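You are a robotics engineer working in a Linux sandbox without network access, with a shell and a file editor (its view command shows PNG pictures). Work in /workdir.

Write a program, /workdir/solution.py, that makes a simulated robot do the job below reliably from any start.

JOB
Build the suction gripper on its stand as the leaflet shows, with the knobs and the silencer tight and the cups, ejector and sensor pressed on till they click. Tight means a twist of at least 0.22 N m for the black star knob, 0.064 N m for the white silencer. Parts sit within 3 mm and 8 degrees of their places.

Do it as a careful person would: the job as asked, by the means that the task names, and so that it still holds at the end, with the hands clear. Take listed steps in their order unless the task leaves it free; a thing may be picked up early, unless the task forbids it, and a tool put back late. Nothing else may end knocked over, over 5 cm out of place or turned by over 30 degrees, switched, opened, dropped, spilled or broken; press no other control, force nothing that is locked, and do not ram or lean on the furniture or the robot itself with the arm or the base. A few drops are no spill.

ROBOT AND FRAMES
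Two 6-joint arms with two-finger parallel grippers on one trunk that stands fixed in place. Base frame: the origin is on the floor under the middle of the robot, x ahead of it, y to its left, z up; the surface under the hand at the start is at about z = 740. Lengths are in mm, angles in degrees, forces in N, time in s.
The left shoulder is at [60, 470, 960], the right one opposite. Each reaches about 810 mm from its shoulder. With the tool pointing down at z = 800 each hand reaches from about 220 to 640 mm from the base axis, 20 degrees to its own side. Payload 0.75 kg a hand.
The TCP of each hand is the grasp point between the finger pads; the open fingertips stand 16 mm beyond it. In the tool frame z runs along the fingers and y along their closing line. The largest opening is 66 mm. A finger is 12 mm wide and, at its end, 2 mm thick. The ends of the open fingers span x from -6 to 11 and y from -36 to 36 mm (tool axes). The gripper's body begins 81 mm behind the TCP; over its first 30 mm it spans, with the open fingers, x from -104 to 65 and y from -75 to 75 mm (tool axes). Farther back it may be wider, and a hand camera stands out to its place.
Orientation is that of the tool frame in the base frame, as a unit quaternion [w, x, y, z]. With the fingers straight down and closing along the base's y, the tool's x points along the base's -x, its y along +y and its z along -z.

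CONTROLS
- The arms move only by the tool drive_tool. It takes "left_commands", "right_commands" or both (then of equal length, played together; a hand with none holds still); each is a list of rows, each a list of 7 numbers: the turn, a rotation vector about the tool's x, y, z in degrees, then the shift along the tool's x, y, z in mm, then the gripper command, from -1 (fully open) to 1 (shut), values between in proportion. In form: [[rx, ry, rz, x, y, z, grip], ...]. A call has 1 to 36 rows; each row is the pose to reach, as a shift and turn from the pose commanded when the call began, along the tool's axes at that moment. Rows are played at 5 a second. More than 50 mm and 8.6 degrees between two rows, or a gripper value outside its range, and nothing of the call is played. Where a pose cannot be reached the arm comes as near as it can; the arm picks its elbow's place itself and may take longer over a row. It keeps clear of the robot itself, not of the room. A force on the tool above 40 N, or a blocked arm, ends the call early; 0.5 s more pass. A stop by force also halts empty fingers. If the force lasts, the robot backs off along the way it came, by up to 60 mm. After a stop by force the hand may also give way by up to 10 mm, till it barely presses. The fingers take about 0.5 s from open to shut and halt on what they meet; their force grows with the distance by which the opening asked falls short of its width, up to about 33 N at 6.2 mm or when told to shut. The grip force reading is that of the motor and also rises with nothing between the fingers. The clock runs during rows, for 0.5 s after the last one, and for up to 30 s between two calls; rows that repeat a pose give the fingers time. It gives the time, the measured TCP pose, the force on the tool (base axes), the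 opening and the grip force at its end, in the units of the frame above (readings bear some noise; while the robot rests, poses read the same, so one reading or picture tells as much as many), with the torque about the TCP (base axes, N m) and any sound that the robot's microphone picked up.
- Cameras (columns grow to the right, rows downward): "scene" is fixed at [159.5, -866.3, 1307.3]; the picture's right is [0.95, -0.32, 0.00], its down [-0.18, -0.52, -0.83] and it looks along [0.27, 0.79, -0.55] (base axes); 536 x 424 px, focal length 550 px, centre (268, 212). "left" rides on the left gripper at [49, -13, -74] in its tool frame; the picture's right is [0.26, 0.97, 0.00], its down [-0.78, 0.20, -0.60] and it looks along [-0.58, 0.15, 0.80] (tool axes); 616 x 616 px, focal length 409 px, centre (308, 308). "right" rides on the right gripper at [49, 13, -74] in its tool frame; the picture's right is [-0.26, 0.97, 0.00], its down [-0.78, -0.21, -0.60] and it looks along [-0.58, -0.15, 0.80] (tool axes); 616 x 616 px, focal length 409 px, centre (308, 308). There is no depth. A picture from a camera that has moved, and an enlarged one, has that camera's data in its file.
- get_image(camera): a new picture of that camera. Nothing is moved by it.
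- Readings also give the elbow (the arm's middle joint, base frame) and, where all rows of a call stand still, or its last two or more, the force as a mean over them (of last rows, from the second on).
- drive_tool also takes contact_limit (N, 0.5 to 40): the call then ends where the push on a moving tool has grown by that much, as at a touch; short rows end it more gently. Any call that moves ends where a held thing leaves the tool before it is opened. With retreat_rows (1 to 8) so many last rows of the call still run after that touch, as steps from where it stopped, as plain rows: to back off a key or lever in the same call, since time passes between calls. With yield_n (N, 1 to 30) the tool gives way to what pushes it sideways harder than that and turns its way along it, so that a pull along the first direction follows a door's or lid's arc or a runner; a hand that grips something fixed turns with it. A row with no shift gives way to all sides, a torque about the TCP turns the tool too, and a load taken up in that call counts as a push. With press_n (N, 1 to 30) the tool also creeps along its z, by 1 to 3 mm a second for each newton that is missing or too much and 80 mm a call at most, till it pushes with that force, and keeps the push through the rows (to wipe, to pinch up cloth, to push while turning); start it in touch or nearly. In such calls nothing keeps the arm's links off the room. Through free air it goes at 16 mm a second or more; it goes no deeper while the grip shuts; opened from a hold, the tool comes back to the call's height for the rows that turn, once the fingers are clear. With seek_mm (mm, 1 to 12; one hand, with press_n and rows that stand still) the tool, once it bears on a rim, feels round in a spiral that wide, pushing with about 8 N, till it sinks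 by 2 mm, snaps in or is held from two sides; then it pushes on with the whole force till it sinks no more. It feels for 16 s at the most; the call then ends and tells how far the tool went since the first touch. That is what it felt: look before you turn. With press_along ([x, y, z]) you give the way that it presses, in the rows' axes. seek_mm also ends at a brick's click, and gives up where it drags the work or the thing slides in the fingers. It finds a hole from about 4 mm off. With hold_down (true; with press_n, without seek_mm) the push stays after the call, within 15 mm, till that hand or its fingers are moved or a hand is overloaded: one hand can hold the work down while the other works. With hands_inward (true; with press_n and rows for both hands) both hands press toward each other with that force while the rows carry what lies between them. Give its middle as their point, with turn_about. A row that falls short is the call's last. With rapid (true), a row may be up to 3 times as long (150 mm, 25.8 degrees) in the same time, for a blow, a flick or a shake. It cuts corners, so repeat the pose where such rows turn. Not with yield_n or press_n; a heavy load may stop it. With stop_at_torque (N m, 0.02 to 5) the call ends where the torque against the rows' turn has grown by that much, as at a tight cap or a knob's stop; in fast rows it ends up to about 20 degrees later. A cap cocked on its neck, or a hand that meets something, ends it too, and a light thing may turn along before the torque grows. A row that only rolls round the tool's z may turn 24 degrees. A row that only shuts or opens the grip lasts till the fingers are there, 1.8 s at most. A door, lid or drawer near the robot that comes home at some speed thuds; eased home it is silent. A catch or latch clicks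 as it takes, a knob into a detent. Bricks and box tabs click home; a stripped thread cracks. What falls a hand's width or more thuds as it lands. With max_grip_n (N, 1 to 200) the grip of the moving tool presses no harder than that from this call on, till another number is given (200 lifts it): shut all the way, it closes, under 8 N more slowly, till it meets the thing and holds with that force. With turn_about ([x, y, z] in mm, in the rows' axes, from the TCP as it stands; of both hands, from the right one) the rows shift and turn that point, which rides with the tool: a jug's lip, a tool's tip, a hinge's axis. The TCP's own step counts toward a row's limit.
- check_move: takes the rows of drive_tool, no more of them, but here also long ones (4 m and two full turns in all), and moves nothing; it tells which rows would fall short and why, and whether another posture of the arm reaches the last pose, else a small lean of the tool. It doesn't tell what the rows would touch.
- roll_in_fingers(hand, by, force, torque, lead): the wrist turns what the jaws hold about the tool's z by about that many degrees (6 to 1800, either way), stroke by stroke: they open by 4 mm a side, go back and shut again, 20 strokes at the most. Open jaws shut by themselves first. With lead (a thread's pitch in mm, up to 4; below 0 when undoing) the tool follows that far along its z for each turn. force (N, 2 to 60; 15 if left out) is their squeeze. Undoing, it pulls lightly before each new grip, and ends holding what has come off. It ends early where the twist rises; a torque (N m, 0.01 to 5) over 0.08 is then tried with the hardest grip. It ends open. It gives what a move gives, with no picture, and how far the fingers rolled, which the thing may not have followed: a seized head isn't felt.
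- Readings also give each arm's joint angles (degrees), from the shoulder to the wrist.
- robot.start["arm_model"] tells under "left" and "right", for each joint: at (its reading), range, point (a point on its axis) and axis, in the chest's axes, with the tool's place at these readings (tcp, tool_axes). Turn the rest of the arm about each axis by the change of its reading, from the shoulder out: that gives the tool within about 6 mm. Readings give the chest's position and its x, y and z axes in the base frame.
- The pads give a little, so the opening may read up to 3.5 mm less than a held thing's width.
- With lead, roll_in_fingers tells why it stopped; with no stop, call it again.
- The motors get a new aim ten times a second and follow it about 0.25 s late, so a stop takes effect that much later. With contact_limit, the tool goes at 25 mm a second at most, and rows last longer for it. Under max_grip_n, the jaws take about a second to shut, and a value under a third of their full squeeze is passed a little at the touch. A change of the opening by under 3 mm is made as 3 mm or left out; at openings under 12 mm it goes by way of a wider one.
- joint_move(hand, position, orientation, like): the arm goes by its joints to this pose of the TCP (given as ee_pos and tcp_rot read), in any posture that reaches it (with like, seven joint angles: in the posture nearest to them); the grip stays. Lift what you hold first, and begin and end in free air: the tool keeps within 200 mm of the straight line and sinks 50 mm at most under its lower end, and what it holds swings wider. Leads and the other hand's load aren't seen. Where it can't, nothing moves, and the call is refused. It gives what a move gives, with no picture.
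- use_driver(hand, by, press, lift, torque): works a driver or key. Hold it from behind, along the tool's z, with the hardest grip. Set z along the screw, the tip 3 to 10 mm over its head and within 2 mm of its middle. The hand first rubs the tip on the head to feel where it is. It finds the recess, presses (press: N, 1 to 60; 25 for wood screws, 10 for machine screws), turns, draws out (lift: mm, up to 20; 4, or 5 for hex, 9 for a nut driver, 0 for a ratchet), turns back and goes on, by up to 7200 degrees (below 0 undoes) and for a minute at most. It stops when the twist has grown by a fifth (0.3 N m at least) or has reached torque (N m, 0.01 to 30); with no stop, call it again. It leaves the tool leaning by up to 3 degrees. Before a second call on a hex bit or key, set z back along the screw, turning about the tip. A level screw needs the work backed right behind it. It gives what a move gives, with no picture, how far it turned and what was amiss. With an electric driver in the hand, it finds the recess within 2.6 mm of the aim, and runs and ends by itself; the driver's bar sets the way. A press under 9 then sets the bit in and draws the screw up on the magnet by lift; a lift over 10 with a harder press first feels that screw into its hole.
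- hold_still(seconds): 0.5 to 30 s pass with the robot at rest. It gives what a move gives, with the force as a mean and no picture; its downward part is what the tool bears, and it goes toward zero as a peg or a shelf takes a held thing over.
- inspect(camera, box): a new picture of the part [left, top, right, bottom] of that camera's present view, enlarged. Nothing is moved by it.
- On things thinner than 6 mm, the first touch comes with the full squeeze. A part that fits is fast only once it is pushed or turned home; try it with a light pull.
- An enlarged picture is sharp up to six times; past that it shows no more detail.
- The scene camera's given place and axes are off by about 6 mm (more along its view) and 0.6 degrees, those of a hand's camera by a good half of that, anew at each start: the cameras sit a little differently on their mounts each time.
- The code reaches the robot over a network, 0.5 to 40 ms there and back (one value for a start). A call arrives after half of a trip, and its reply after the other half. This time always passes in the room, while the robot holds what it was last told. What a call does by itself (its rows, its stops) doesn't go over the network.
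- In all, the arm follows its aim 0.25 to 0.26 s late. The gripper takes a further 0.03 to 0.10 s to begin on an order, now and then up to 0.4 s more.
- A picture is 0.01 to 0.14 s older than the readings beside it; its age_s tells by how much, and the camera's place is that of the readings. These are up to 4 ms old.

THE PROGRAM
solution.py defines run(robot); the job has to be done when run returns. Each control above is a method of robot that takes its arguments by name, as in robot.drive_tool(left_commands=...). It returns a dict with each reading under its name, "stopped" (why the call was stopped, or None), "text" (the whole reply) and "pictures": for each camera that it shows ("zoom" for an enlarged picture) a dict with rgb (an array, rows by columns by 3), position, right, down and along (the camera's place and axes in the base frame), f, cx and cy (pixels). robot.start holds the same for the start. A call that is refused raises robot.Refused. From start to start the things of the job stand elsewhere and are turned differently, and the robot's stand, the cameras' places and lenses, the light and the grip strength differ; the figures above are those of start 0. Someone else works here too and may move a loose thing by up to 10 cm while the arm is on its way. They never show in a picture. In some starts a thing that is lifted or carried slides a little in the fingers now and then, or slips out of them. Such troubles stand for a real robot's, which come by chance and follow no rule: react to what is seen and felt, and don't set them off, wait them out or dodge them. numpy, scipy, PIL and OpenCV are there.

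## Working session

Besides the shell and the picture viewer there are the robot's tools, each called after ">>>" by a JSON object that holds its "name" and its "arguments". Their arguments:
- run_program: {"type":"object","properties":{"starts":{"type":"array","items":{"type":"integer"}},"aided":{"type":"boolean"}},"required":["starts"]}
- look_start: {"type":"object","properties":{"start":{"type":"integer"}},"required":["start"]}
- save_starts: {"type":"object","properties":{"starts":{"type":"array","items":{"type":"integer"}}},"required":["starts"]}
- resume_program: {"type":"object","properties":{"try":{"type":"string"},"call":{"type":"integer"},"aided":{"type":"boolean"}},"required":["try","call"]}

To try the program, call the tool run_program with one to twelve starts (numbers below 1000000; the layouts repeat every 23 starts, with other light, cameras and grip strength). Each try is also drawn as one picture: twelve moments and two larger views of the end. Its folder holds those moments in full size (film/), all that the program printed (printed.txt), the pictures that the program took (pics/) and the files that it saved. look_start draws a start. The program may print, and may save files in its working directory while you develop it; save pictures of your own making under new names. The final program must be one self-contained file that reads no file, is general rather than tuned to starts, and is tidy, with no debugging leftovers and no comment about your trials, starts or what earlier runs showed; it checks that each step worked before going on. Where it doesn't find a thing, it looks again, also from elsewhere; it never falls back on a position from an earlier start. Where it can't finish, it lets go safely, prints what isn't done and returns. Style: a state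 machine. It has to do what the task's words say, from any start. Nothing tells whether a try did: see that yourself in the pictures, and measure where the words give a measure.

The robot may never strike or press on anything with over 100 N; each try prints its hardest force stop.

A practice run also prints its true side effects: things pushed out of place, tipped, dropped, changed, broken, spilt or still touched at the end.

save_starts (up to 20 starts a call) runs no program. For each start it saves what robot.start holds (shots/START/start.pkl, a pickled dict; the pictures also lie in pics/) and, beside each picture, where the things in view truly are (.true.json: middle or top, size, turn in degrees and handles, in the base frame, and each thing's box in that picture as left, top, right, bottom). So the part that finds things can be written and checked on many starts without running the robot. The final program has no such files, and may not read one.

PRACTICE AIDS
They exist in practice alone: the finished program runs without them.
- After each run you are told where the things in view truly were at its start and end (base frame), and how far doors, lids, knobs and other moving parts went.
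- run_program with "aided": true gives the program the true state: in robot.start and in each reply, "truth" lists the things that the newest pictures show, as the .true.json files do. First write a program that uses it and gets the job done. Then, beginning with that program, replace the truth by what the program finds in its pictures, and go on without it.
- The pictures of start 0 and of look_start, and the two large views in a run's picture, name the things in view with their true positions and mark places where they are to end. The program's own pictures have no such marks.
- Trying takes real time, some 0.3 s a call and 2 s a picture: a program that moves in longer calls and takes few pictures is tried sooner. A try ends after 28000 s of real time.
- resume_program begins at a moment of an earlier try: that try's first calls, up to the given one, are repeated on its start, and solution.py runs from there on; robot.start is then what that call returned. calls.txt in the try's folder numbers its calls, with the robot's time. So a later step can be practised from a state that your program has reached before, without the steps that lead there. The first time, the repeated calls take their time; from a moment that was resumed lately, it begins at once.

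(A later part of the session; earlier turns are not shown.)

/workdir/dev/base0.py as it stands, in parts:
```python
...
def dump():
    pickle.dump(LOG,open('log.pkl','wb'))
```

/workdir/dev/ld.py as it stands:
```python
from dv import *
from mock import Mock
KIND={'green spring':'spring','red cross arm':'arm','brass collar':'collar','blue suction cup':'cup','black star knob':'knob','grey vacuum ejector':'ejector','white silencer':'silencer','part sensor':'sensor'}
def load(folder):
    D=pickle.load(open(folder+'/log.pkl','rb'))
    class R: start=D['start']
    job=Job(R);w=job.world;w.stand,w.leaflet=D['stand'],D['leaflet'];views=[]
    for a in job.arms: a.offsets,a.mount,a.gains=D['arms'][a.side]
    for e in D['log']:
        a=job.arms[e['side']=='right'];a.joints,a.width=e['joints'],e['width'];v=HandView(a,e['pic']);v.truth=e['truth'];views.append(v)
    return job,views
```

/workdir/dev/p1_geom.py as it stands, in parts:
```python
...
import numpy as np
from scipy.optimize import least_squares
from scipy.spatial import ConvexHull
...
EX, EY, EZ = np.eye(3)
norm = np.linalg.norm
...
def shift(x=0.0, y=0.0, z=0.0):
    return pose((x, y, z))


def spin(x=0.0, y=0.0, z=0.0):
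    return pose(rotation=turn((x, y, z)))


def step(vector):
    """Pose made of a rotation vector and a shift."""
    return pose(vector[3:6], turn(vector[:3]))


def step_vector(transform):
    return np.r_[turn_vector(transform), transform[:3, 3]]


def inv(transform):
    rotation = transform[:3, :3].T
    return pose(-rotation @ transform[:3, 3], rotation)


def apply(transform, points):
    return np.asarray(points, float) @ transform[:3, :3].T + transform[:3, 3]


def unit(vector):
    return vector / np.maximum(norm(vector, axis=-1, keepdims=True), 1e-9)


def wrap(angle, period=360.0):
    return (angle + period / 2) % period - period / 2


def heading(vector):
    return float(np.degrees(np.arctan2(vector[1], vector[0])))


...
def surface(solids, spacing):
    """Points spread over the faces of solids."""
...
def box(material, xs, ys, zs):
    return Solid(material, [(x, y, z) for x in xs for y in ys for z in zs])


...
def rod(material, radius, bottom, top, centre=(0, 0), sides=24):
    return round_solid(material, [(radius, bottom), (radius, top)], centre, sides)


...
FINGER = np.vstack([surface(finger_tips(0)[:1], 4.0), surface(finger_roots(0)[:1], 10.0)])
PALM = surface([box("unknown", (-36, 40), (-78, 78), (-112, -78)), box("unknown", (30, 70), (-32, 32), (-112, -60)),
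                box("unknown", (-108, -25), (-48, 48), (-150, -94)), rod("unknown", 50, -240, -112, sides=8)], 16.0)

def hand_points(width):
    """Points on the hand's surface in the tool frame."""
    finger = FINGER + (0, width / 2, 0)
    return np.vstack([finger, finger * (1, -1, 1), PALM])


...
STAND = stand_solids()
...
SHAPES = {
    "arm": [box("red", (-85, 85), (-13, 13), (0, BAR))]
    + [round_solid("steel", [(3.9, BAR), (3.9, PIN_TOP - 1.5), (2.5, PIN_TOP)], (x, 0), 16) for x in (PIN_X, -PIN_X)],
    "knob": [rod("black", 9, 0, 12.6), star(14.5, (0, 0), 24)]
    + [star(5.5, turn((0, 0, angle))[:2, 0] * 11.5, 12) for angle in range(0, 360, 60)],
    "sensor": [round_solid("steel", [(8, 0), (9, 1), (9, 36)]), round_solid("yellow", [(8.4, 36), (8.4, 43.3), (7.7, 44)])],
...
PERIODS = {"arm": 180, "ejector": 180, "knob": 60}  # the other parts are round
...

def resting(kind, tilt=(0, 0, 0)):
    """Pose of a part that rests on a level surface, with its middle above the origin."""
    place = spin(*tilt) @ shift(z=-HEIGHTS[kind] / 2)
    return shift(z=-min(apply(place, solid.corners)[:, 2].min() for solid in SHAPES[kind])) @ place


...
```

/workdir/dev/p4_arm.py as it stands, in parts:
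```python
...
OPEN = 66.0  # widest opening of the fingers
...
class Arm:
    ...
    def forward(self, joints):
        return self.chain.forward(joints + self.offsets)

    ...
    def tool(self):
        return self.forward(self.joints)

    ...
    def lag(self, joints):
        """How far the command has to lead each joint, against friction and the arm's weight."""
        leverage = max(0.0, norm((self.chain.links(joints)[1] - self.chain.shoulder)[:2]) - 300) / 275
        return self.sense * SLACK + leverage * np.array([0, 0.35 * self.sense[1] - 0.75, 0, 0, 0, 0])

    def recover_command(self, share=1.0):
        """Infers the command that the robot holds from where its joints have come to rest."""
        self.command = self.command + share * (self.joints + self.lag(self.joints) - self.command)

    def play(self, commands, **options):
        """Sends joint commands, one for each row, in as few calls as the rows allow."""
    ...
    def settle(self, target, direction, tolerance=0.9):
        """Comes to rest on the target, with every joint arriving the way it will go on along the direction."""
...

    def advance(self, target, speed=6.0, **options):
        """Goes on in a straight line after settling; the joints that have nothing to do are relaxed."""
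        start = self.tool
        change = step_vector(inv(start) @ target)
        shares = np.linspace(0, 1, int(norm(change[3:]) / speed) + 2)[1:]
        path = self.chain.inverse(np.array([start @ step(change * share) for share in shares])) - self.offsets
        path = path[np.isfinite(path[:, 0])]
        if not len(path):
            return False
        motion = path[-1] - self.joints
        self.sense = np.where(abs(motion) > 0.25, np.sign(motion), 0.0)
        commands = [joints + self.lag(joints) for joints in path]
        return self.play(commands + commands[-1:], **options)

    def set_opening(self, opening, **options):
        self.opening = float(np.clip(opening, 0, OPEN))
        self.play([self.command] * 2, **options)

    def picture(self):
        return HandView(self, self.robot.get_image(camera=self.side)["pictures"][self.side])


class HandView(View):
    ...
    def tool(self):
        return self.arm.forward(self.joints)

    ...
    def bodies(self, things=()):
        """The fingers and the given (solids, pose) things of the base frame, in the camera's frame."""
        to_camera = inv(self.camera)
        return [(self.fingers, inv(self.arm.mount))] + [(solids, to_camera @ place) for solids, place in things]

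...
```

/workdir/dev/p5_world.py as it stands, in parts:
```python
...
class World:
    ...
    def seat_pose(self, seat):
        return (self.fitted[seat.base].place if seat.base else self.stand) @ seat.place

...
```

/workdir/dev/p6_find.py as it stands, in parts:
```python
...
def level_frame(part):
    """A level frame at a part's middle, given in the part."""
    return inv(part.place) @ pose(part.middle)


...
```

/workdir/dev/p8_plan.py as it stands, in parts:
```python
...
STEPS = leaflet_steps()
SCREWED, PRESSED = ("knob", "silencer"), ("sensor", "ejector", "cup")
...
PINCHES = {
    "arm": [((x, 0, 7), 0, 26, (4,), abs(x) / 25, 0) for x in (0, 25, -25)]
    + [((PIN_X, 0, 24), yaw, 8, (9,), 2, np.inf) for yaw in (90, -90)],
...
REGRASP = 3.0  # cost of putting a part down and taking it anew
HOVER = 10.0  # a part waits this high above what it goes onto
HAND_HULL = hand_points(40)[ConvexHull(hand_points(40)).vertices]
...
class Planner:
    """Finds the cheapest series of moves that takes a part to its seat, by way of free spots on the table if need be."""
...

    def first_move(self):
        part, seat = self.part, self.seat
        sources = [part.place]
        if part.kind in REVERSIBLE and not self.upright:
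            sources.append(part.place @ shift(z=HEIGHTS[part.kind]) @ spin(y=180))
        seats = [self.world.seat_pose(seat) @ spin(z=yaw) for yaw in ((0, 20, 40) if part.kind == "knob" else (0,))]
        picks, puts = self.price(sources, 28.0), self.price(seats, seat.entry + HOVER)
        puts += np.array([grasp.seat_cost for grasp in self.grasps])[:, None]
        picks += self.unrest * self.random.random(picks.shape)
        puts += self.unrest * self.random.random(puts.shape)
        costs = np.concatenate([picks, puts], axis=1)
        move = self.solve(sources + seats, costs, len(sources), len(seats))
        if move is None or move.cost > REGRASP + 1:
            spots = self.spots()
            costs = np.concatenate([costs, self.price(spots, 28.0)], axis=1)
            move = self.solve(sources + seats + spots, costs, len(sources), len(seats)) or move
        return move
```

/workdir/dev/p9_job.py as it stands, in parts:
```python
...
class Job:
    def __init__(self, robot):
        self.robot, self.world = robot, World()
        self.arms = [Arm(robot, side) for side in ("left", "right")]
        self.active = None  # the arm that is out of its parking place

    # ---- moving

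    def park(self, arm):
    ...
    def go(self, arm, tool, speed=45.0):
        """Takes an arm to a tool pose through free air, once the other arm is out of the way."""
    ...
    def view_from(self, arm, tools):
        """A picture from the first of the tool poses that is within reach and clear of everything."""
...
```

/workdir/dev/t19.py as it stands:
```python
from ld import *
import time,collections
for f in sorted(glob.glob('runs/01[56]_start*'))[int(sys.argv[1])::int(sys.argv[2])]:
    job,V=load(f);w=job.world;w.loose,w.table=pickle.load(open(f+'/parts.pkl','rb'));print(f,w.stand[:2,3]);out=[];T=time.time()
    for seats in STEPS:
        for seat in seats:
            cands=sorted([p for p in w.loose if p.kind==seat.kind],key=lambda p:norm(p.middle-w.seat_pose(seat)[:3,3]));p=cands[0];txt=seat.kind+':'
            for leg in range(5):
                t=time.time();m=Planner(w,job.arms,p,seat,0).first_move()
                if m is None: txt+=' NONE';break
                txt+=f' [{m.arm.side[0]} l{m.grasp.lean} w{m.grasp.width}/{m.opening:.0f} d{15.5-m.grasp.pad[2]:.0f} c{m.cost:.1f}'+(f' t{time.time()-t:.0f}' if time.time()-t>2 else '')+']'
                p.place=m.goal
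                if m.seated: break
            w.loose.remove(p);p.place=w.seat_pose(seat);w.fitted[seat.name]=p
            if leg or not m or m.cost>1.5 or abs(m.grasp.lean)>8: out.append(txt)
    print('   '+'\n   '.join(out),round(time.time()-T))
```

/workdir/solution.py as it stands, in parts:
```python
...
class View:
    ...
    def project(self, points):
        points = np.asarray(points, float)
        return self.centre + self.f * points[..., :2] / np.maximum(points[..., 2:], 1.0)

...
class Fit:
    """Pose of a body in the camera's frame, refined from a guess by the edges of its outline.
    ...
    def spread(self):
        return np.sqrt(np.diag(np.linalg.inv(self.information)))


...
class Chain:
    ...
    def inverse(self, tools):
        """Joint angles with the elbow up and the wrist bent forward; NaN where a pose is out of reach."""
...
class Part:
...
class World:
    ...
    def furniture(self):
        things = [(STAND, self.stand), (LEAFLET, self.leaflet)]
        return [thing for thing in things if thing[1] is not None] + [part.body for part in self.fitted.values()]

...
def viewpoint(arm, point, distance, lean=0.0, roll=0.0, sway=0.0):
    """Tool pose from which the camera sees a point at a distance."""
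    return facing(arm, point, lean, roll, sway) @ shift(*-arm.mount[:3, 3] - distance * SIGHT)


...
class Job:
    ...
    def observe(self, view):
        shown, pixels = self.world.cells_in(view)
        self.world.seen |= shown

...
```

View /workdir/start0/pics/000_scene.png

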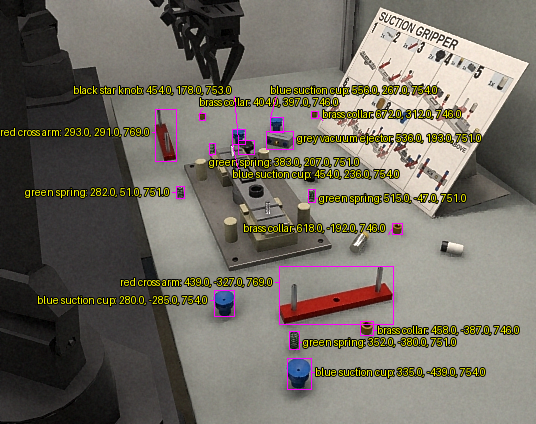

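```bash
cd /workdir && cat dev/mock.py; ls runs | tr '\n' ' '; ls runs/016_start3; head -30 runs/016_start3/calls.txt; cat dev/t20.py
```

```text
"""kinematic stand-in for the robot: checks rows, no pictures"""
import sys,runpy
from dv import *
from base0 import q2R,R2q
class Refused(Exception): pass
class Mock:
    Refused=Refused
    def __init__(s,st=0):
        s.start=pickle.load(open(f'/workdir/shots/{st}/start.pkl','rb'));s.r={k:v for k,v in s.start.items() if k not in('pictures','arm_model')}
        s.ch={d:Chain(s.start['arm_model'][d],np.array([0,0,960])) for d in('left','right')}
        s.T={d:pose(s.r[d+'_ee_pos'],q2R(s.r[d+'_tcp_rot'])) for d in s.ch};s.calls=0;s.rows=0;s.pics=0
    def put(s,d,T):
        q=s.ch[d].inverse(T);assert np.isfinite(q).all(),('unreachable',d,T[:3,3])
        assert (q>=s.ch[d].limits[:,0]).all() and (q<=s.ch[d].limits[:,1]).all(),('limit',q)
        s.T[d]=T;s.r[d+'_ee_pos']=list(T[:3,3]);s.r[d+'_tcp_rot']=R2q(T[:3,:3]);s.r[d+'_joint angles']=list(np.insert(q,2,0))
    def drive_tool(s,**kw):
        s.calls+=1
        for d in s.ch:
            rows=kw.get(d+'_commands')
            if rows is None: continue
            json.dumps(kw);assert 1<=len(rows)<=36,len(rows);R=np.array(rows);D=np.diff(np.vstack([np.zeros(7),R]),axis=0);s.rows+=len(rows)
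            assert norm(D[:,:3],axis=1).max()<=8.6 and norm(D[:,3:6],axis=1).max()<=50,D
            T0=s.T[d]
            for r in R: s.put(d,T0@step(r))
            s.r[d+'_grip_width']=33*(1-R[-1,6])
        return dict(s.r,pictures={})
    def joint_move(s,hand,position,orientation,**k):
        s.calls+=1;s.put(hand,pose(position,q2R(orientation)));return dict(s.r)
    def hold_still(s,**k): return dict(s.r)
    def roll_in_fingers(s,**k): return dict(s.r)
    def get_image(s,camera):
        s.pics+=1;p=dict(s.start['pictures'][camera])
        if camera in s.T:
            C=s.T[camera]@MOUNT[camera];p.update(position=C[:3,3],right=C[:3,0],down=C[:3,1],along=C[:3,2])
        return dict(pictures={camera:p})
    def inspect(s,camera,box): return dict(pictures={'zoom':s.get_image(camera)['pictures'][camera]})
if __name__=='__main__':
    os.makedirs('/tmp/mock',exist_ok=True);os.chdir('/tmp/mock')
    m=Mock(int(sys.argv[1]) if len(sys.argv)>1 else 0);runpy.run_path('/workdir/solution.py')['run'](m);print('ok calls',m.calls,'rows',m.rows,'pics',m.pics)
002_start0 003_start0 004_start0 005_start0 006_start0 007_start0 007_start2 008_start0 009_start0 010_start0 011_start0 012_start0 013_start0 014_start0 015_start1 015_start19 016_start10 016_start14 016_start16 016_start17 016_start3 016_start5 016_start7 calls.txt
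film
film.png
log.pkl
parts.pkl
pics
printed.txt
solution.py
1 3.3 s drive_tool
2 6.4 s drive_tool
3 11.1 s drive_tool
4 11.1 s get_image
5 15.1 s drive_tool
6 15.1 s get_image
7 19.6 s drive_tool
8 19.6 s get_image
9 21.9 s drive_tool
10 21.9 s get_image
11 24.2 s drive_tool
12 24.2 s get_image
13 28.7 s drive_tool
14 28.7 s get_image
15 33.0 s drive_tool
16 33.0 s get_image
17 37.8 s drive_tool
18 41.9 s drive_tool
19 41.9 s get_image
20 46.1 s drive_tool
21 46.1 s get_image
22 50.6 s drive_tool
23 50.6 s get_image
24 53.2 s drive_tool
25 53.2 s get_image
26 55.8 s drive_tool
27 55.8 s get_image
28 60.3 s drive_tool
29 60.3 s get_image
30 64.7 s drive_tool
from ld import *
ims=[];lab=[]
for st,kinds in (('015_start1','silencer collar'),('016_start10','silencer'),('016_start14','knob sensor'),('016_start17','silencer collar'),('016_start7','knob sensor silencer')):
    f='runs/'+st;job,V=load(f);w=job.world;w.loose,w.table=pickle.load(open(f+'/parts.pkl','rb'))
    for kind in kinds.split():
        seat=[s for g in STEPS for s in g if s.kind==kind][0];seat=Seat('x',kind,None,shift(0,100,80),10)
        for p in [p for p in w.loose if p.kind==kind]:
            m=Planner(w,job.arms,p,seat,0).first_move()
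            if m is None or m.cost>12:
                im=np.full((300,300,3),60,np.uint8);P=lambda X:np.int32((150+(p.middle[1::-1]-X[...,1::-1])*1.5)*16)
                for so,pl in w.furniture()+[q.body for q in w.loose]:
                    for s in so: cv2.polylines(im,[cv2.convexHull(P(apply(pl,s.corners)))],True,(255,255,255) if s.material not in('black','yellow') else (255,255,0),1,cv2.LINE_AA,4)
                for a in job.arms: cv2.line(im,(2400,2400),tuple(P(a.chain.shoulder)),(0,160,0),1,8,4)
                ims.append(im);lab.append(f'{st[9:]} {kind} {[int(norm((p.middle-a.chain.shoulder)[:2])) for a in job.arms]} {m and m.cost}')
sheet(ims,cols=5,labels=lab)
```

```bash
cd /workdir && ls runs/016_start3/pics | head -8; df -h /workdir | tail -1; du -sh runs; python3 - <<'E'
import re
p='dev/p1_geom.py';s=open(p).read()
a=s.index('PALM = surface(');b=s.index('def hand_points')
s=s[:a]+'''PALM = surface([box("unknown", (-24, 24), (-77, 77), (-112, -78)), box("unknown", (20, 67), (-24, 24), (-112, -66)),
                box("unknown", (-106, -20), (-25, 25), (-145, -100)), rod("unknown", 42, -240, -112, sides=8)], 12.0)


'''+s[b:]
open(p,'w').write(s)
E
python3 - <<'E'
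import pickle
s=pickle.load(open('/workdir/shots/0/start.pkl','rb'))
print(s['text'][:1500] if 'text' in s else s.keys())
print(s['arm_model']['left']['range'])
E
```

```text
000_left.json
000_left.png
000_right.json
000_right.png
000_scene.json
000_scene.png
005_left.json
005_left.png
/dev/vda        252G  2.2G   80G   3% /
662M	runs
clock: 0.0
left_ee_pos: [333.3, 117.5, 1006.4]
left_tcp_rot: [-0.007, 0.002, 1.0, 0.009]
left_wrist_force: [0.1, 0.8, 0.4]
left_moment: [0.03, -0.03, 0.01]
left_grip_width: 66.0
left_finger_force: 0.0
left_joint angles: [52.2, 18.4, 0.0, 75.5, 0.0, 87.5, 51.9]
left_elbow: [153.0, 351.1, 1226.1]
right_ee_pos: [324.1, -140.9, 1043.0]
right_tcp_rot: [-0.007, -0.003, 1.0, -0.008]
right_wrist_force: [-0.1, 0.0, -0.1]
right_moment: [0.03, 0.0, -0.01]
right_grip_width: 66.0
right_finger_force: 0.0
right_joint angles: [51.2, 13.2, 0.0, 76.1, 0.1, 92.0, 50.9]
right_elbow: [138.9, -372.1, 1238.9]
chest position: [0.2, 0.2, 959.9]
chest axes: [[1.0, -0.0002, 0.0], [0.0002, 1.0, 0.0], [0.0, 0.0, 1.0]]
[[-175.0, 175.0], [-104.0, 70.0], [0.0, 0.0], [2.0, 178.0], [-175.0, 175.0], [-105.0, 126.0], [-175.0, 175.0]]
```

```bash
cd /workdir/dev && python3 - <<'E'
p='p4_arm.py';s=open(p).read()
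a=s.index('    def advance(');b=s.index('    def set_opening')
s=s[:a]+'''    def advance(self, target, speed=6.0, nudges=0, **options):
        """Goes on in a straight line after settling, and nudges the tool on if friction has held it back."""
        start = self.tool
        change = step_vector(inv(start) @ target)
        shares = np.linspace(0, 1, int(max(norm(change[3:]) / speed, norm(change[:3]) / 4)) + 2)[1:]
        path = self.chain.inverse(np.array([start @ step(change * share) for share in shares])) - self.offsets
        path = path[np.isfinite(path[:, 0])]
        if not len(path):
            return False
        motion, direction = path[-1] - self.joints, unit(target[:3, 3] - start[:3, 3])
        self.sense = np.where(abs(motion) > 0.25, np.sign(motion), 0.0)
        commands = [joints + self.lag(joints) for joints in path]
        arrived = self.play(commands + commands[-1:], **options)
        for _ in range(nudges):
            if not arrived or (target[:3, 3] - self.tool[:3, 3]) @ direction < 0.8:
                break
            lacking = np.where(self.sense * (path[-1] - self.joints) > 0, path[-1] - self.joints, 0)
            arrived = self.play([self.command + share * np.clip(lacking, -0.5, 0.5) for share in (0.5, 1, 1)], **options)
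        return arrived

    def press(self, force, seconds=1.0, **options):
        """Pushes straight down with a force."""
        down = list(map(float, -self.chain.forward(self.command)[2, :3]))
        self.play([self.command] * int(5 * seconds), press_n=force, press_along=down, **options)
        self.recover_command()

'''+s[b:]
open(p,'w').write(s)

p='p9_job.py';s=open(p).read()
s=s.replace('''        self.active = None  # the arm that is out of its parking place
''','''        self.active = None  # the arm that is out of its parking place
        self.seat = self.part = self.move = self.target = None
        self.failures = 0
''')
s+='''
    # ---- taking a part

    def plan(self, part, seat):
        return Planner(self.world, self.arms, part, seat, 0.4 * self.failures)

    def choose(self):
        """Takes the first step of the leaflet that is not done, and pairs its seats with the loose parts."""
        world = self.world
        seats = next(filter(None, ([seat for seat in seats if seat.name not in world.fitted] for seats in STEPS)), None)
        if seats is None:
            return "done"
        seats = [seat for seat in seats if seat.kind == seats[0].kind]
        parts = [part for part in world.loose if part.kind == seats[0].kind]
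        if not parts:
            return "give_up"
        moves = [[self.plan(part, seat).first_move(direct=True) for part in parts] for seat in seats]
        costs = np.array([[min(move.cost, 8) if move else 8 for move in row] for row in moves])
        seat, part = min(zip(*linear_sum_assignment(costs)), key=lambda pair: costs[pair])
        self.seat, self.part = seats[seat], parts[part]
        return "approach"

    def approach(self):
        """Takes a close look at the part on the way to it."""
        part = self.part
        move = self.plan(part, self.seat).first_move()
        if move is None:
            return "give_up"
        arm, pick = move.arm, part.place @ move.pick
        arm.opening = OPEN
        ways = (170, 140, 200) if part.kind == "arm" else (100, 70, 130)
        view = self.view_from(arm, [pick @ shift(z=-way) for way in ways]
                              + [viewpoint(arm, part.middle, 240, lean) for lean in range(0, 50, 8)])
        if part not in self.world.observe(view):
            return "give_up"
        self.move = self.plan(part, self.seat).first_move()
        return "grasp"

    def grasp(self):
        part, move, arm = self.part, self.move, self.move.arm
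        arm.opening = move.opening
        self.go(arm, shift(z=RISE) @ part.place @ move.pick)
        view = arm.picture()
        fit = Fit(view, SHAPES[part.kind], inv(view.camera) @ part.place, [0.4, 0.4, 4, 2.5, 2.5, 1.0],
                  view.bodies(self.world.furniture()), (10, 6, 3, 2), level_frame(part))
        note("pre", view, fit)
        part.place = nearest_twin(part.kind, view.camera @ fit.place, part.place)
        pick = part.place @ move.pick
        arm.settle(shift(z=RISE - 8) @ pick, -EZ)
        arm.advance(pick, nudges=2)
        say("pick miss", (arm.tool - pick)[:3, 3])
        arm.set_opening(0)
        say("closed", arm.width, (arm.tool - pick)[:3, 3])
        self.world.loose.remove(part)
        arm.load = Part(part.kind, inv(move.put))
        arm.advance(shift(z=RISE) @ arm.tool)
        return "align"

    # ---- putting it in its place

    def measure_load(self, view):
        load, arm = view.arm.load, view.arm
        fit = Fit(view, SHAPES[load.kind], inv(arm.mount) @ load.place, [1.0, 5, 2, 2.5, 0.5, 2],
                  view.bodies(self.world.furniture()), (12, 8, 4, 2), inv(load.place) @ shift(*self.move.grasp.pad))
        note("load", view, fit)
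        say("in hand", step_vector(arm.mount @ fit.place @ self.move.put))
        load.place = arm.mount @ fit.place

    def measure_seat(self, view):
        """The seat's pose as this picture shows it, seen from the camera's calibrated place."""
        world, seat, load = self.world, self.seat, view.arm.load
        held = [] if load is None else [(SHAPES[load.kind], view.tool @ load.place)]
        fitted = [part.body for part in world.fitted.values()]
        fit = Fit(view, STAND, inv(view.camera) @ world.stand, [0.3, 0.3, 0.3, 2, 2, 2], view.bodies(held + fitted),
                  (8, 5, 3, 2), inv(world.stand) @ world.seat_pose(seat))
        note("stand", view, fit)
        drift = view.camera @ fit.place @ inv(world.stand)
        say("drift", step_vector(inv(world.seat_pose(seat)) @ drift @ world.seat_pose(seat)))
        if seat.base:
            base = world.fitted[seat.base]
            others = [(solids, drift @ place) for solids, place in world.furniture() if place is not base.place]
            fit = Fit(view, SHAPES[base.kind], inv(view.camera) @ drift @ base.place, [0.3, 0.3, 0.7, 0.6, 0.6, 0.3],
                      view.bodies(held + others), (6, 3, 2))
            note("base", view, fit)
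            say("base", step_vector(inv(drift @ base.place) @ view.camera @ fit.place))
            return view.camera @ fit.place @ seat.place
        return drift @ world.seat_pose(seat)

    def align(self):
        move, arm = self.move, self.move.arm
        height = self.seat.entry + HOVER if move.seated else HOVER
        self.go(arm, shift(z=height) @ move.goal @ move.put)
        view = arm.picture()
        self.measure_load(view)
        goal = self.measure_seat(view) if move.seated else move.goal
        self.target = nearest_twin(arm.load.kind, goal, view.tool @ arm.load.place) @ inv(arm.load.place)
        arm.settle(shift(z=height - 3) @ self.target, -EZ)
        say("hover miss", (arm.tool - shift(z=height - 3) @ self.target)[:3, 3])
        return "insert" if move.seated else "set_down"

    def set_down(self):
        arm = self.move.arm
        arm.advance(shift(z=-1) @ self.target, 4.0, nudges=2)
        say("down miss", (arm.tool - self.target)[:3, 3])
        return "release"

    def insert(self):
        arm = self.move.arm
        arm.advance(self.target, 4.0, nudges=1)
        say("insert miss", (arm.tool - self.target)[:3, 3])
        arm.picture()
        return "fasten"

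    def fasten(self):
        return "release" if self.part.kind not in SCREWED + PRESSED else "stop"

    def release(self):
        move, arm, part = self.move, self.move.arm, self.part
        part.place = arm.tool @ arm.load.place
        arm.set_opening(min(OPEN, move.grasp.width + 9))
        arm.load = None
        arm.advance(shift(z=max(RISE, self.seat.entry + 5) if move.seated else RISE) @ arm.tool)
        if move.seated:
            part.place = nearest_twin(part.kind, self.world.seat_pose(self.seat), part.place)
            self.world.fitted[self.seat.name] = part
            return "choose"
        part.place = nearest_twin(part.kind, move.goal, part.place)
        part.doubt = 1000
        self.world.loose.append(part)
        return "approach"
'''
open(p,'w').write(s)

p='p8_plan.py';s=open(p).read()
s=s.replace('def first_move(self):','def first_move(self, direct=False):').replace('if move is None or move.cost > REGRASP + 1:','if not direct and (move is None or move.cost > REGRASP + 1):')
s=s.replace('HOVER = 10.0 ','RISE = 28.0  # the open fingers wait this high above a pinch\nHOVER = 10.0 ').replace('28.0)','RISE)')
s=s.replace('"arm": [((x, 0, 7), 0, 26, (4,)','"arm": [((x, 0, 8), 0, 26, (4,)')
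open(p,'w').write(s)

p='p1_geom.py';s=open(p).read()
s=s.replace('import least_squares','import least_squares, linear_sum_assignment')
s=s.replace('''def resting(kind''','''def nearest_twin(kind, place, like):
    """Of the poses that a part's symmetry makes alike, the one that is turned most nearly like another."""
    relative = inv(place) @ like
    yaw = heading((relative[0, 0] + relative[1, 1], relative[1, 0] - relative[0, 1]))
    return place @ spin(z=yaw - wrap(yaw, PERIODS[kind]) if kind in PERIODS else yaw)


def resting(kind''')
open(p,'w').write(s)
E
cat > h.py <<'E'


# ================= dev harness
import pickle,time,io,os,sys,traceback
np.set_printoptions(precision=1,suppress=True,linewidth=170)
_L=[None];_N=[0];_NOTES=[];_LAST={}
def say(*a):
    s=' '.join(f'{x:.2f}' if isinstance(x,float) else str(x) for x in a)
    if _L[0]: _L[0].write('      '+s+'\n');_L[0].flush()
    else: print('      '+s)
def note(tag,view,fit):
    say(tag,'sup',fit.support,'n',fit.count,'err',fit.error,'sd',fit.spread.round(2).tolist())
    if hasattr(fit,'marks'):
        _NOTES.append((_N[0],tag,view.project(apply(fit.place,fit.marks[0])).astype('f4'),fit.marks[3]))
class _P(pickle.Pickler):
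    def persistent_id(s,o):
        if isinstance(o,type) and globals().get(o.__name__) is o: return o.__name__
        if isinstance(o,_R): return '@robot'
class _U(pickle.Unpickler):
    def persistent_load(s,i): return s.robot if i=='@robot' else globals()[i]
class _R:
    def __init__(s,robot): s.r=robot;s.start=robot.start;s.Refused=robot.Refused;s.rec=[];s.job=None
    def __getattr__(s,k):
        f=getattr(s.r,k)
        def call(**kw):
            r=f(**kw);_N[0]+=1;_LAST['r']=r
            if r.get('truth'): _LAST['truth']=r['truth']
            s.rec.append((_N[0],k,{a:({c:{x:y for x,y in p.items() if x!='rgb'} for c,p in b.items()} if a=='pictures' else b) for a,b in r.items()}))
            side=kw.get('hand') or kw.get('camera') or ('left' if 'left_commands' in kw else 'right')
            o={a:(len(b) if a.endswith('commands') else b) for a,b in kw.items() if a not in('hand','camera','press_along')}
            ex=[l for l in r['text'].split('\n') if l.strip() and not l.startswith(('left_','right_','clock','chest'))] if k!='get_image' else []
            if _L[0] and side in('left','right'):
                _L[0].write(f"  {_N[0]} {r['clock']:.0f}s {k[:5]} {side[0]} {' '.join(f'{a[:7]}={b}' for a,b in o.items())} p{r[side+'_ee_pos']} F{r.get(side+'_mean force',r[side+'_wrist_force'])} M{r[side+'_moment']} w{r[side+'_grip_width']} g{r[side+'_finger_force']} {r['stopped'] or ''} {' | '.join(ex)}\n");_L[0].flush()
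            return r
        return call
def _save(job,state):
    sights,job.world.sights=job.world.sights,[];reps=[a.reply for a in job.arms]
    for a in job.arms: a.reply={k:v for k,v in a.reply.items() if k!='pictures'}
    with open(f'ck_{_N[0]}_{state}.pkl','wb') as f: _P(f).dump((job,state,_N[0]))
    job.world.sights=sights
def _load(path,robot):
    u=_U(open(path,'rb'));u.robot=robot;job,state,_N[0]=u.load();return job,state
def run(robot):
    R=_R(robot);_L[0]=open('log.txt','w')
    if RESUME:
        job,state=_load(RESUME,R)
        R.start=pickle.load(open(os.path.dirname(RESUME)+'/start.pkl','rb'))
    else: job,state=Job(R),'locate_stand'
    pickle.dump(R.start,open('start.pkl','wb'))
    try:
        while state not in('done','stop','give_up') and not STOP(job,state):
            _L[0].write(f"{state} {job.seat.name if job.seat else ''} @{_N[0]}\n")
            if state not in('locate_stand','calibrate','survey'): _save(job,state)
            if state=='grasp': m=job.move;say('move',m.arm.side,'lean',m.grasp.lean,'w',m.grasp.width,m.opening,'pad',m.grasp.pad,'cost',float(m.cost),'seated',m.seated,'at',job.part.middle)
            state=getattr(job,state)()
        _save(job,state)
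    except Exception: print(traceback.format_exc()[-900:])
    finally: pickle.dump((R.rec,_NOTES),open('rec.pkl','wb'))
    print(state,_N[0],len(job.world.fitted),'cpu',round(time.process_time()))
E
cat > mk.sh <<'E'
#!/bin/bash
# mk.sh [RESUME checkpoint] [extra file]
cd /workdir/dev; cat p[0-9]_*.py h.py > ../solution.py
echo "RESUME='$1'" >> ../solution.py
echo "def STOP(job,state): return False" >> ../solution.py
[ -n "$2" ] && cat $2 >> ../solution.py
python3 -c "import ast;ast.parse(open('/workdir/solution.py').read())"
E
./mk.sh; python3 t19.py 0 3
```

```text
runs/015_start1 [448.72  29.33]
   arm: [l l4 w26/33 d4 c3.8]
   arm: [r l-22 w8/22 d9 c7.7] [r l0 w26/40 d4 c2.3]
   knob: [l l-4 w34/48 d9 c2.3]
   sensor: [r l-90 w18/32 d4 c9.4] [r l-45 w18/32 d4 c5.6] [r l-4 w18/32 d9 c0.6]
   ejector: [l l-52 w56/66 d8 c5.9] [l l0 w22/36 d9 c0.9]
   silencer: NONE
   spring: [l l-15 w13/27 d8 c1.9]
   spring: [l l15 w13/27 d8 c2.4]
   collar: [l l15 w16/30 d2 c6.4]
   cup: [l l-8 w30/44 d4 c1.6]
   cup: [l l-22 w30/44 d9 c2.9] 5
runs/016_start14 [396.69 -24.06]
   arm: [l l0 w26/40 d4 c2.1]
   arm: [r l-22 w8/22 d9 c7.6] [r l0 w26/40 d4 c2.2]
   knob: NONE
   sensor: NONE
   ejector: [l l-52 w56/66 d8 c6.0] [l l0 w22/36 d9 c0.9]
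   silencer: [r l-90 w18/32 d4 c9.3] [l l52 w18/32 d4 c5.3] [l l0 w18/32 d9 c0.4]
   spring: [r l-22 w13/27 d8 c4.6] [l l-4 w13/27 d8 c0.9]
   spring: [l l-15 w13/27 d8 c2.0]
   collar: [l l-15 w16/30 d2 c1.7]
   collar: [l l22 w16/30 d2 c2.8]
   cup: [l l-15 w30/44 d9 c1.6] 6
runs/016_start3 [400.01 -22.85]
   arm: [l l0 w26/40 d4 c2.3]
   arm: [r l0 w26/40 d4 c2.1]
   knob: [l l-22 w34/48 d9 c3.5] [l l0 w34/48 d9 c0.0]
   sensor: [r l52 w18/32 d4 c6.1] [r l0 w18/32 d9 c0.0]
   ejector: [l l-52 w56/66 d8 c6.3] [l l0 w22/36 d9 c1.0]
   silencer: [r l52 w18/32 d4 c5.6] [r l0 w18/32 d9 c0.6]
   spring: [l l15 w13/27 d2 c4.0]
   spring: [l l-22 w13/27 d8 c2.8]
   collar: [l l22 w16/30 d2 c2.8]
   cup: [r l-30 w30/44 d9 c4.3] [l l-4 w30/44 d9 c0.3]
   cup: [r l-15 w30/44 d9 c1.9]
   cup: [l l22 w30/44 d9 c3.3] 4
```

>>> {"name": "run_program", "arguments": {"starts": [0], "aided": true}}

```text
start 0: the program ran to its end; ended at 12 s after 4 calls; force stops 0; side effects: none; picture: runs/017_start0/film.png
truly, at the start (base frame, mm): green spring middle [282.0, 51.0, 751.0], turned 8.0 degrees; red cross arm middle [293.0, 291.0, 769.0], turned 178.0 degrees; red cross arm middle [439.0, -327.0, 769.0], turned 88.0 degrees; green spring middle [383.0, 207.0, 751.0], turned 109.0 degrees; green spring middle [352.0, -380.0, 751.0], turned -180.0 degrees; brass collar middle [672.0, 312.0, 746.0], turned -124.0 degrees; brass collar middle [404.0, 397.0, 746.0], turned -12.0 degrees; brass collar middle [458.0, -387.0, 746.0], turned -145.0 degrees; green spring middle [515.0, -47.0, 751.0], turned -8.0 degrees; brass collar middle [618.0, -192.0, 746.0], turned 17.0 degrees; blue suction cup middle [454.0, 236.0, 754.0], turned -178.0 degrees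; blue suction cup middle [556.0, 267.0, 754.0], turned 123.0 degrees; black star knob middle [454.0, 178.0, 753.0], turned 115.0 degrees; blue suction cup middle [335.0, -439.0, 754.0], turned 33.0 degrees; blue suction cup middle [280.0, -285.0, 754.0], turned 65.0 degrees; grey vacuum ejector middle [536.0, 193.0, 751.0], turned -45.0 degrees
truly, at the end (base frame, mm): green spring middle [282.0, 51.0, 751.0], turned 8.0 degrees; red cross arm middle [293.0, 291.0, 769.0], turned 178.0 degrees; red cross arm middle [439.0, -327.0, 769.0], turned 88.0 degrees; green spring middle [383.0, 207.0, 751.0], turned 109.0 degrees; green spring middle [352.0, -380.0, 751.0], turned -180.0 degrees; brass collar middle [404.0, 397.0, 746.0], turned -12.0 degrees; brass collar middle [458.0, -387.0, 746.0], turned -145.0 degrees; green spring middle [515.0, -47.0, 751.0], turned -8.0 degrees; brass collar middle [618.0, -192.0, 746.0], turned 17.0 degrees; black star knob middle [454.0, 178.0, 753.0], turned 115.0 degrees; blue suction cup middle [335.0, -439.0, 754.0], turned 33.0 degrees; blue suction cup middle [280.0, -285.0, 754.0], turned 65.0 degrees; grey vacuum ejector middle [536.0, 193.0, 751.0], turned -45.0 degrees; black star knob middle [544.0, 25.0, 753.0], turned 152.0 degrees; white silencer middle [673.0, -275.0, 749.0], turned -42.0 degrees; part sensor middle [536.0, -208.0, 749.0], turned 41.0 degrees
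ion.py", line 1369, in calibrate
    view = self.view_from(arm, [viewpoint(arm, beam, distance + 4 * more, lean + more, roll, sway)
                                for more in range(0, 50, 6)])
  File "solution.py", line 1339, in view_from
    return arm.picture()
           ~~~~~~~~~~~^^
  File "solution.py", line 650, in picture
    return HandView(self, self.robot.get_image(camera=self.side)["pictures"][self.side])
                          ~~~~~~~~~~~~~~~~~~~~^^^^^^^^^^^^^^^^^^
  File "solution.py", line 1576, in call
    _L[0].write(f"  {_N[0]} {r['clock']:.0f}s {k[:5]} {side[0]} {' '.join(f'{a[:7]}={b}' for a,b in o.items())} p{r[side+'_ee_pos']} F{r.get(side+'_mean force',r[side+'_wrist_force'])} M{r[side+'_moment']} w{r[side+'_grip_width']} g{r[side+'_finger_force']} {r['stopped'] or ''} {' | '.join(ex)}\n");_L[0].flush()
                             ~^^^^^^^^^
KeyError: 'clock'

calibrate 4 0 cpu 1
```

```bash
cd /workdir/dev && python3 - <<'E'
s=open('h.py').read()
s=s.replace("            if _L[0] and side in('left','right'):","            if _L[0] and 'clock' not in r: _L[0].write(f'  {_N[0]} pic {side[0]}\\n')\n            elif _L[0]:")
open('h.py','w').write(s)
E
./mk.sh; python3 mock.py 0 | tail -5; tail -3 /tmp/mock/log.txt
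```

```text
give_up 16 0 cpu 3
ok calls 9 rows 133 pics 7
  14 pic l
  15 0s drive l left_co=17 p[np.float64(354.9519116456173), np.float64(71.05924585605072), np.float64(1084.0307868649934)] F[0.1, 0.8, 0.4] M[0.03, -0.03, 0.01] w66.0 g0.0  
  16 pic l
```

>>> {"name": "run_program", "arguments": {"starts": [0], "aided": true}}

```text
start 0: the program ran to its end; ended at 192 s after 84 calls; force stops 0; side effects: sg arm1 is still touched; picture: runs/018_start0/film.png
truly, at the start (base frame, mm): green spring middle [282.0, 51.0, 751.0], turned 8.0 degrees; red cross arm middle [293.0, 291.0, 769.0], turned 178.0 degrees; red cross arm middle [439.0, -327.0, 769.0], turned 88.0 degrees; green spring middle [383.0, 207.0, 751.0], turned 109.0 degrees; green spring middle [352.0, -380.0, 751.0], turned -180.0 degrees; brass collar middle [672.0, 312.0, 746.0], turned -124.0 degrees; brass collar middle [404.0, 397.0, 746.0], turned -12.0 degrees; brass collar middle [458.0, -387.0, 746.0], turned -145.0 degrees; green spring middle [515.0, -47.0, 751.0], turned -8.0 degrees; brass collar middle [618.0, -192.0, 746.0], turned 17.0 degrees; blue suction cup middle [454.0, 236.0, 754.0], turned -178.0 degrees; blue suction cup middle [556.0, 267.0, 754.0], turned 123.0 degrees; black star knob middle [454.0, 178.0, 753.0], turned 115.0 degrees; blue suction cup middle [335.0, -439.0, 754.0], turned 33.0 degrees; blue suction cup middle [280.0, -285.0, 754.0], turned 65.0 degrees; grey vacuum ejector middle [536.0, 193.0, 751.0], turned -45.0 degrees
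truly, at the end (base frame, mm): green spring middle [282.0, 51.0, 751.0], turned 8.0 degrees; red cross arm middle [399.0, 90.0, 819.0], turned -90.0 degrees; red cross arm middle [316.0, -430.0, 1043.0], turned 138.0 degrees; green spring middle [383.0, 207.0, 751.0], turned 109.0 degrees; green spring middle [352.0, -380.0, 751.0], turned -180.0 degrees; brass collar middle [404.0, 397.0, 746.0], turned -12.0 degrees; brass collar middle [458.0, -387.0, 746.0], turned -145.0 degrees; green spring middle [515.0, -47.0, 751.0], turned -8.0 degrees; brass collar middle [618.0, -192.0, 746.0], turned 17.0 degrees; blue suction cup middle [454.0, 236.0, 754.0], turned -178.0 degrees; black star knob middle [454.0, 178.0, 753.0], turned 115.0 degrees; blue suction cup middle [335.0, -439.0, 754.0], turned 33.0 degrees; blue suction cup middle [280.0, -285.0, 754.0], turned 65.0 degrees; grey vacuum ejector middle [536.0, 193.0, 751.0], turned -45.0 degrees; black star knob middle [544.0, 25.0, 753.0], turned 152.0 degrees; white silencer middle [673.0, -275.0, 749.0], turned -42.0 degrees
give_up 84 2 cpu 44
```

```bash
cd /workdir && sed -n '/^choose/,$p' runs/018_start0/log.txt | cut -c1-330
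```

```text
choose  @42
approach right cross arm @42
  43 117s drive l left_co=1 p[293.3, 472.8, 1077.4] F[-5.6, -0.3, -5.8] M[-0.03, -0.09, -0.01] w66.0 g0.1  left joints allow a turn about the tool's z of: [170.0, -170.0]
  44 119s drive r right_c=10 p[444.7, -327.0, 932.3] F[-8.2, -3.3, -1.6] M[0.07, -0.02, 0.07] w66.0 g0.0  right joints allow a turn about the tool's z of: [150.0, -200.0]
  45 pic r
grasp right cross arm @45
      move right lean 0 w 26 40 pad [ 2.5  0.  11.5] cost 2.12 seated True at [ 444.5 -326.3  768.3]
  46 122s drive r right_c=6 p[441.9, -330.4, 788.4] F[0.9, 1.7, 4.1] M[0.02, 0.07, -0.09] w40.0 g0.0  right joints allow a turn about the tool's z of: [150.0, -200.0]
  47 pic r
      pre sup 0.97 n 338 err 0.22 sd [0.19, 0.26, 0.05, 0.56, 0.07, 0.25]
  48 124s drive r right_c=8 p[442.5, -330.5, 779.7] F[1.8, -0.5, 2.7] M[-0.06, 0.08, 0.1] w40.0 g0.1  right joints allow a turn about the tool's z of: [150.0, -200.0]
  49 126s drive r right_c=8 p[442.6, -329.3, 780.6] F[1.3, 0.3, 2.8] M[-0.1, 0.09, 0.06] w40.0 g0.0  right joints allow a turn about the tool's z of: [150.0, -200.0]
  50 128s drive r right_c=5 p[444.6, -328.3, 761.7] F[0.3, -0.3, 3.4] M[-0.08, 0.09, -0.05] w40.0 g0.0  right joints allow a turn about the tool's z of: [150.0, -200.0]
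  51 129s drive r right_c=3 p[444.2, -328.4, 760.7] F[-1.3, -0.8, 3.3] M[-0.05, 0.03, -0.06] w40.0 g0.0  right joints allow a turn about the tool's z of: [150.0, -200.0]
      pick miss [1.5 1.1 0.4]
  52 130s drive r right_c=2 p[444.2, -328.6, 760.4] F[-1.55, -0.02, 4.23] M[-0.08, 0.13, -0.01] w25.3 g33.0  right joints allow a turn about the tool's z of: [150.0, -200.0]
      closed 25.30 [1.5 0.9 0.1]
  53 132s drive r right_c=6 p[440.9, -329.4, 784.7] F[0.3, 1.1, -7.3] M[-0.02, -0.11, -0.02] w25.3 g33.1  right joints allow a turn about the tool's z of: [150.0, -200.0]
align right cross arm @53
  54 135s drive r right_c=12 p[404.3, -136.2, 842.5] F[0.5, -0.9, 0.8] M[0.04, -0.04, 0.08] w25.3 g32.7  right joints allow a turn about the tool's z of: [130.0, -220.0]
  55 pic r
      load sup 0.93 n 387 err 0.27 sd [0.13, 0.18, 0.04, 0.43, 0.03, 0.15]
      in hand [ 0.   0.2  0.3  0.9 -0.  -0.9]
      stand sup 0.29 n 77 err 0.48 sd [0.26, 0.27, 0.19, 0.27, 0.18, 0.36]
      drift [ 0.   0.  -0.   0.7  0.1 -1. ]
  56 137s drive r right_c=8 p[408.4, -134.6, 840.3] F[1.1, -0.7, 0.9] M[-0.09, -0.04, 0.13] w25.3 g33.1  right joints allow a turn about the tool's z of: [130.0, -220.0]
  57 139s drive r right_c=8 p[407.8, -133.4, 840.1] F[1.9, 1.2, 2.1] M[-0.12, 0.01, 0.15] w25.3 g33.0  right joints allow a turn about the tool's z of: [130.0, -220.0]
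  58 141s drive r right_c=8 p[407.3, -133.4, 840.1] F[1.9, 1.0, 1.7] M[-0.12, 0.05, 0.09] w25.3 g33.5  right joints allow a turn about the tool's z of: [130.0, -220.0]
      hover miss [ 0.5  0.3 -0.2]
insert right cross arm @58
  59 144s drive r right_c=9 p[412.4, -132.3, 829.7] F[-1.1, -2.9, 25.6] M[-0.32, 0.37, -0.05] w25.3 g32.6  right joints allow a turn about the tool's z of: [130.0, -220.0]
  60 145s drive r right_c=3 p[413.8, -132.3, 828.0] F[-1.6, -2.2, 27.2] M[-0.27, 0.3, -0.02] w25.3 g32.9  right joints allow a turn about the tool's z of: [130.0, -220.0]
      insert miss [ 7.   1.4 19.9]
  61 pic r
fasten right cross arm @61
release right cross arm @61
  62 146s drive r right_c=2 p[409.0, -134.9, 810.0] F[-0.03, -1.88, 14.03] M[0.19, 0.03, 0.06] w35.2 g0.0  right joints allow a turn about the tool's z of: [130.0, -220.0]
  63 148s drive r right_c=6 p[409.0, -134.8, 840.7] F[-0.3, -1.1, -6.3] M[0.07, 0.02, 0.0] w36.1 g0.1  right joints allow a turn about the tool's z of: [130.0, -220.0]
choose right cross arm @63
approach left cross arm @63
  64 152s drive r right_c=18 p[281.2, -472.3, 1076.4] F[7.2, 1.3, 1.7] M[-0.14, -0.03, -0.13] w36.5 g1.4  right joints allow a turn about the tool's z of: [170.0, -170.0]
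  65 157s drive l left_co=22 p[296.6, 287.1, 928.3] F[1.1, -0.7, 3.5] M[0.0, 0.13, 0.1] w66.0 g0.0  left joints allow a turn about the tool's z of: [120.0, -230.0]
  66 pic l
grasp left cross arm @66
      move left lean 0 w 26 40 pad [ 2.5  0.  11.5] cost 2.15 seated True at [292.4 291.5 771.3]
  67 160s drive l left_co=5 p[293.8, 285.8, 791.5] F[1.6, -0.3, 2.3] M[0.06, -0.02, -0.05] w40.0 g0.1  left joints allow a turn about the tool's z of: [120.0, -230.0]
  68 pic l
      pre sup 0.96 n 329 err 0.25 sd [0.27, 0.17, 0.05, 0.06, 0.64, 0.26]
  69 163s drive l left_co=8 p[291.5, 285.7, 779.1] F[2.0, -1.0, 3.2] M[0.09, 0.05, 0.06] w40.0 g0.0  left joints allow a turn about the tool's z of: [120.0, -230.0]
  70 164s drive l left_co=5 p[291.4, 287.4, 759.8] F[-2.6, 4.5, 3.1] M[0.04, 0.07, -0.02] w40.0 g0.0  left joints allow a turn about the tool's z of: [120.0, -230.0]
      pick miss [ 0.1  2.4 -0.7]
  71 165s drive l left_co=2 p[290.8, 287.3, 759.8] F[-4.07, 3.89, 3.17] M[0.01, -0.12, 0.04] w25.3 g32.8  left joints allow a turn about the tool's z of: [120.0, -230.0]
      closed 25.30 [-0.6  2.1 -0.7]
  72 167s drive l left_co=6 p[291.3, 287.8, 787.2] F[-0.1, 0.5, -7.5] M[-0.05, -0.08, -0.07] w25.3 g33.1  left joints allow a turn about the tool's z of: [120.0, -230.0]
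align left cross arm @72
  73 173s drive l left_co=26 p[399.2, 86.1, 840.7] F[1.9, -0.7, 1.6] M[0.07, -0.02, -0.08] w25.3 g32.9  left joints allow a turn about the tool's z of: [220.0, -120.0]
  74 pic l
      load sup 1.00 n 429 err 0.26 sd [0.13, 0.17, 0.04, 0.45, 0.03, 0.13]
      in hand [-0.2  0.  -0.5 -3.4  0.  -1.7]
      stand sup 0.84 n 266 err 0.47 sd [0.19, 0.15, 0.1, 0.11, 0.09, 0.16]
      drift [-0.1  0.1  0.1 -0.1 -0.2 -2.5]
  75 175s drive l left_co=8 p[396.8, 84.4, 834.7] F[3.1, -2.3, -0.3] M[0.13, 0.01, -0.08] w25.3 g32.6  left joints allow a turn about the tool's z of: [220.0, -120.0]
  76 177s drive l left_co=9 p[398.8, 85.7, 838.2] F[1.0, -0.4, 0.6] M[0.12, 0.0, -0.11] w25.3 g33.1  left joints allow a turn about the tool's z of: [220.0, -120.0]
  77 180s drive l left_co=8 p[397.6, 85.3, 837.2] F[2.1, -1.6, 1.4] M[0.1, 0.04, -0.13] w25.3 g33.1  left joints allow a turn about the tool's z of: [220.0, -120.0]
      hover miss [ 0.1 -0.   0.7]
insert left cross arm @77
  78 182s drive l left_co=10 p[398.1, 85.5, 808.3] F[-2.0, 2.8, 6.3] M[0.21, 0.22, -0.09] w25.3 g32.9  left joints allow a turn about the tool's z of: [220.0, -120.0]
  79 183s drive l left_co=3 p[398.4, 85.3, 808.2] F[-6.9, 7.1, 9.3] M[0.15, -0.2, 0.05] w25.3 g32.4  left joints allow a turn about the tool's z of: [220.0, -120.0]
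      insert miss [1.2 0.1 3.6]
  80 pic l
fasten left cross arm @80
release left cross arm @80
  81 184s drive l left_co=2 p[398.2, 83.2, 808.3] F[-5.09, 4.96, 8.69] M[0.12, -0.03, 0.0] w35.2 g0.0  left joints allow a turn about the tool's z of: [220.0, -120.0]
  82 186s drive l left_co=7 p[398.3, 82.5, 840.9] F[-0.8, -0.6, -5.5] M[-0.01, -0.05, 0.07] w35.4 g0.1  left joints allow a turn about the tool's z of: [220.0, -120.0]
choose left cross arm @82
approach left star knob @82
  83 192s drive l left_co=24 p[452.5, 174.2, 867.0] F[8.8, -7.4, -2.2] M[0.02, 0.07, 0.13] w66.0 g0.0  left joints allow a turn about the tool's z of: [110.0, -230.0]
  84 pic l
```

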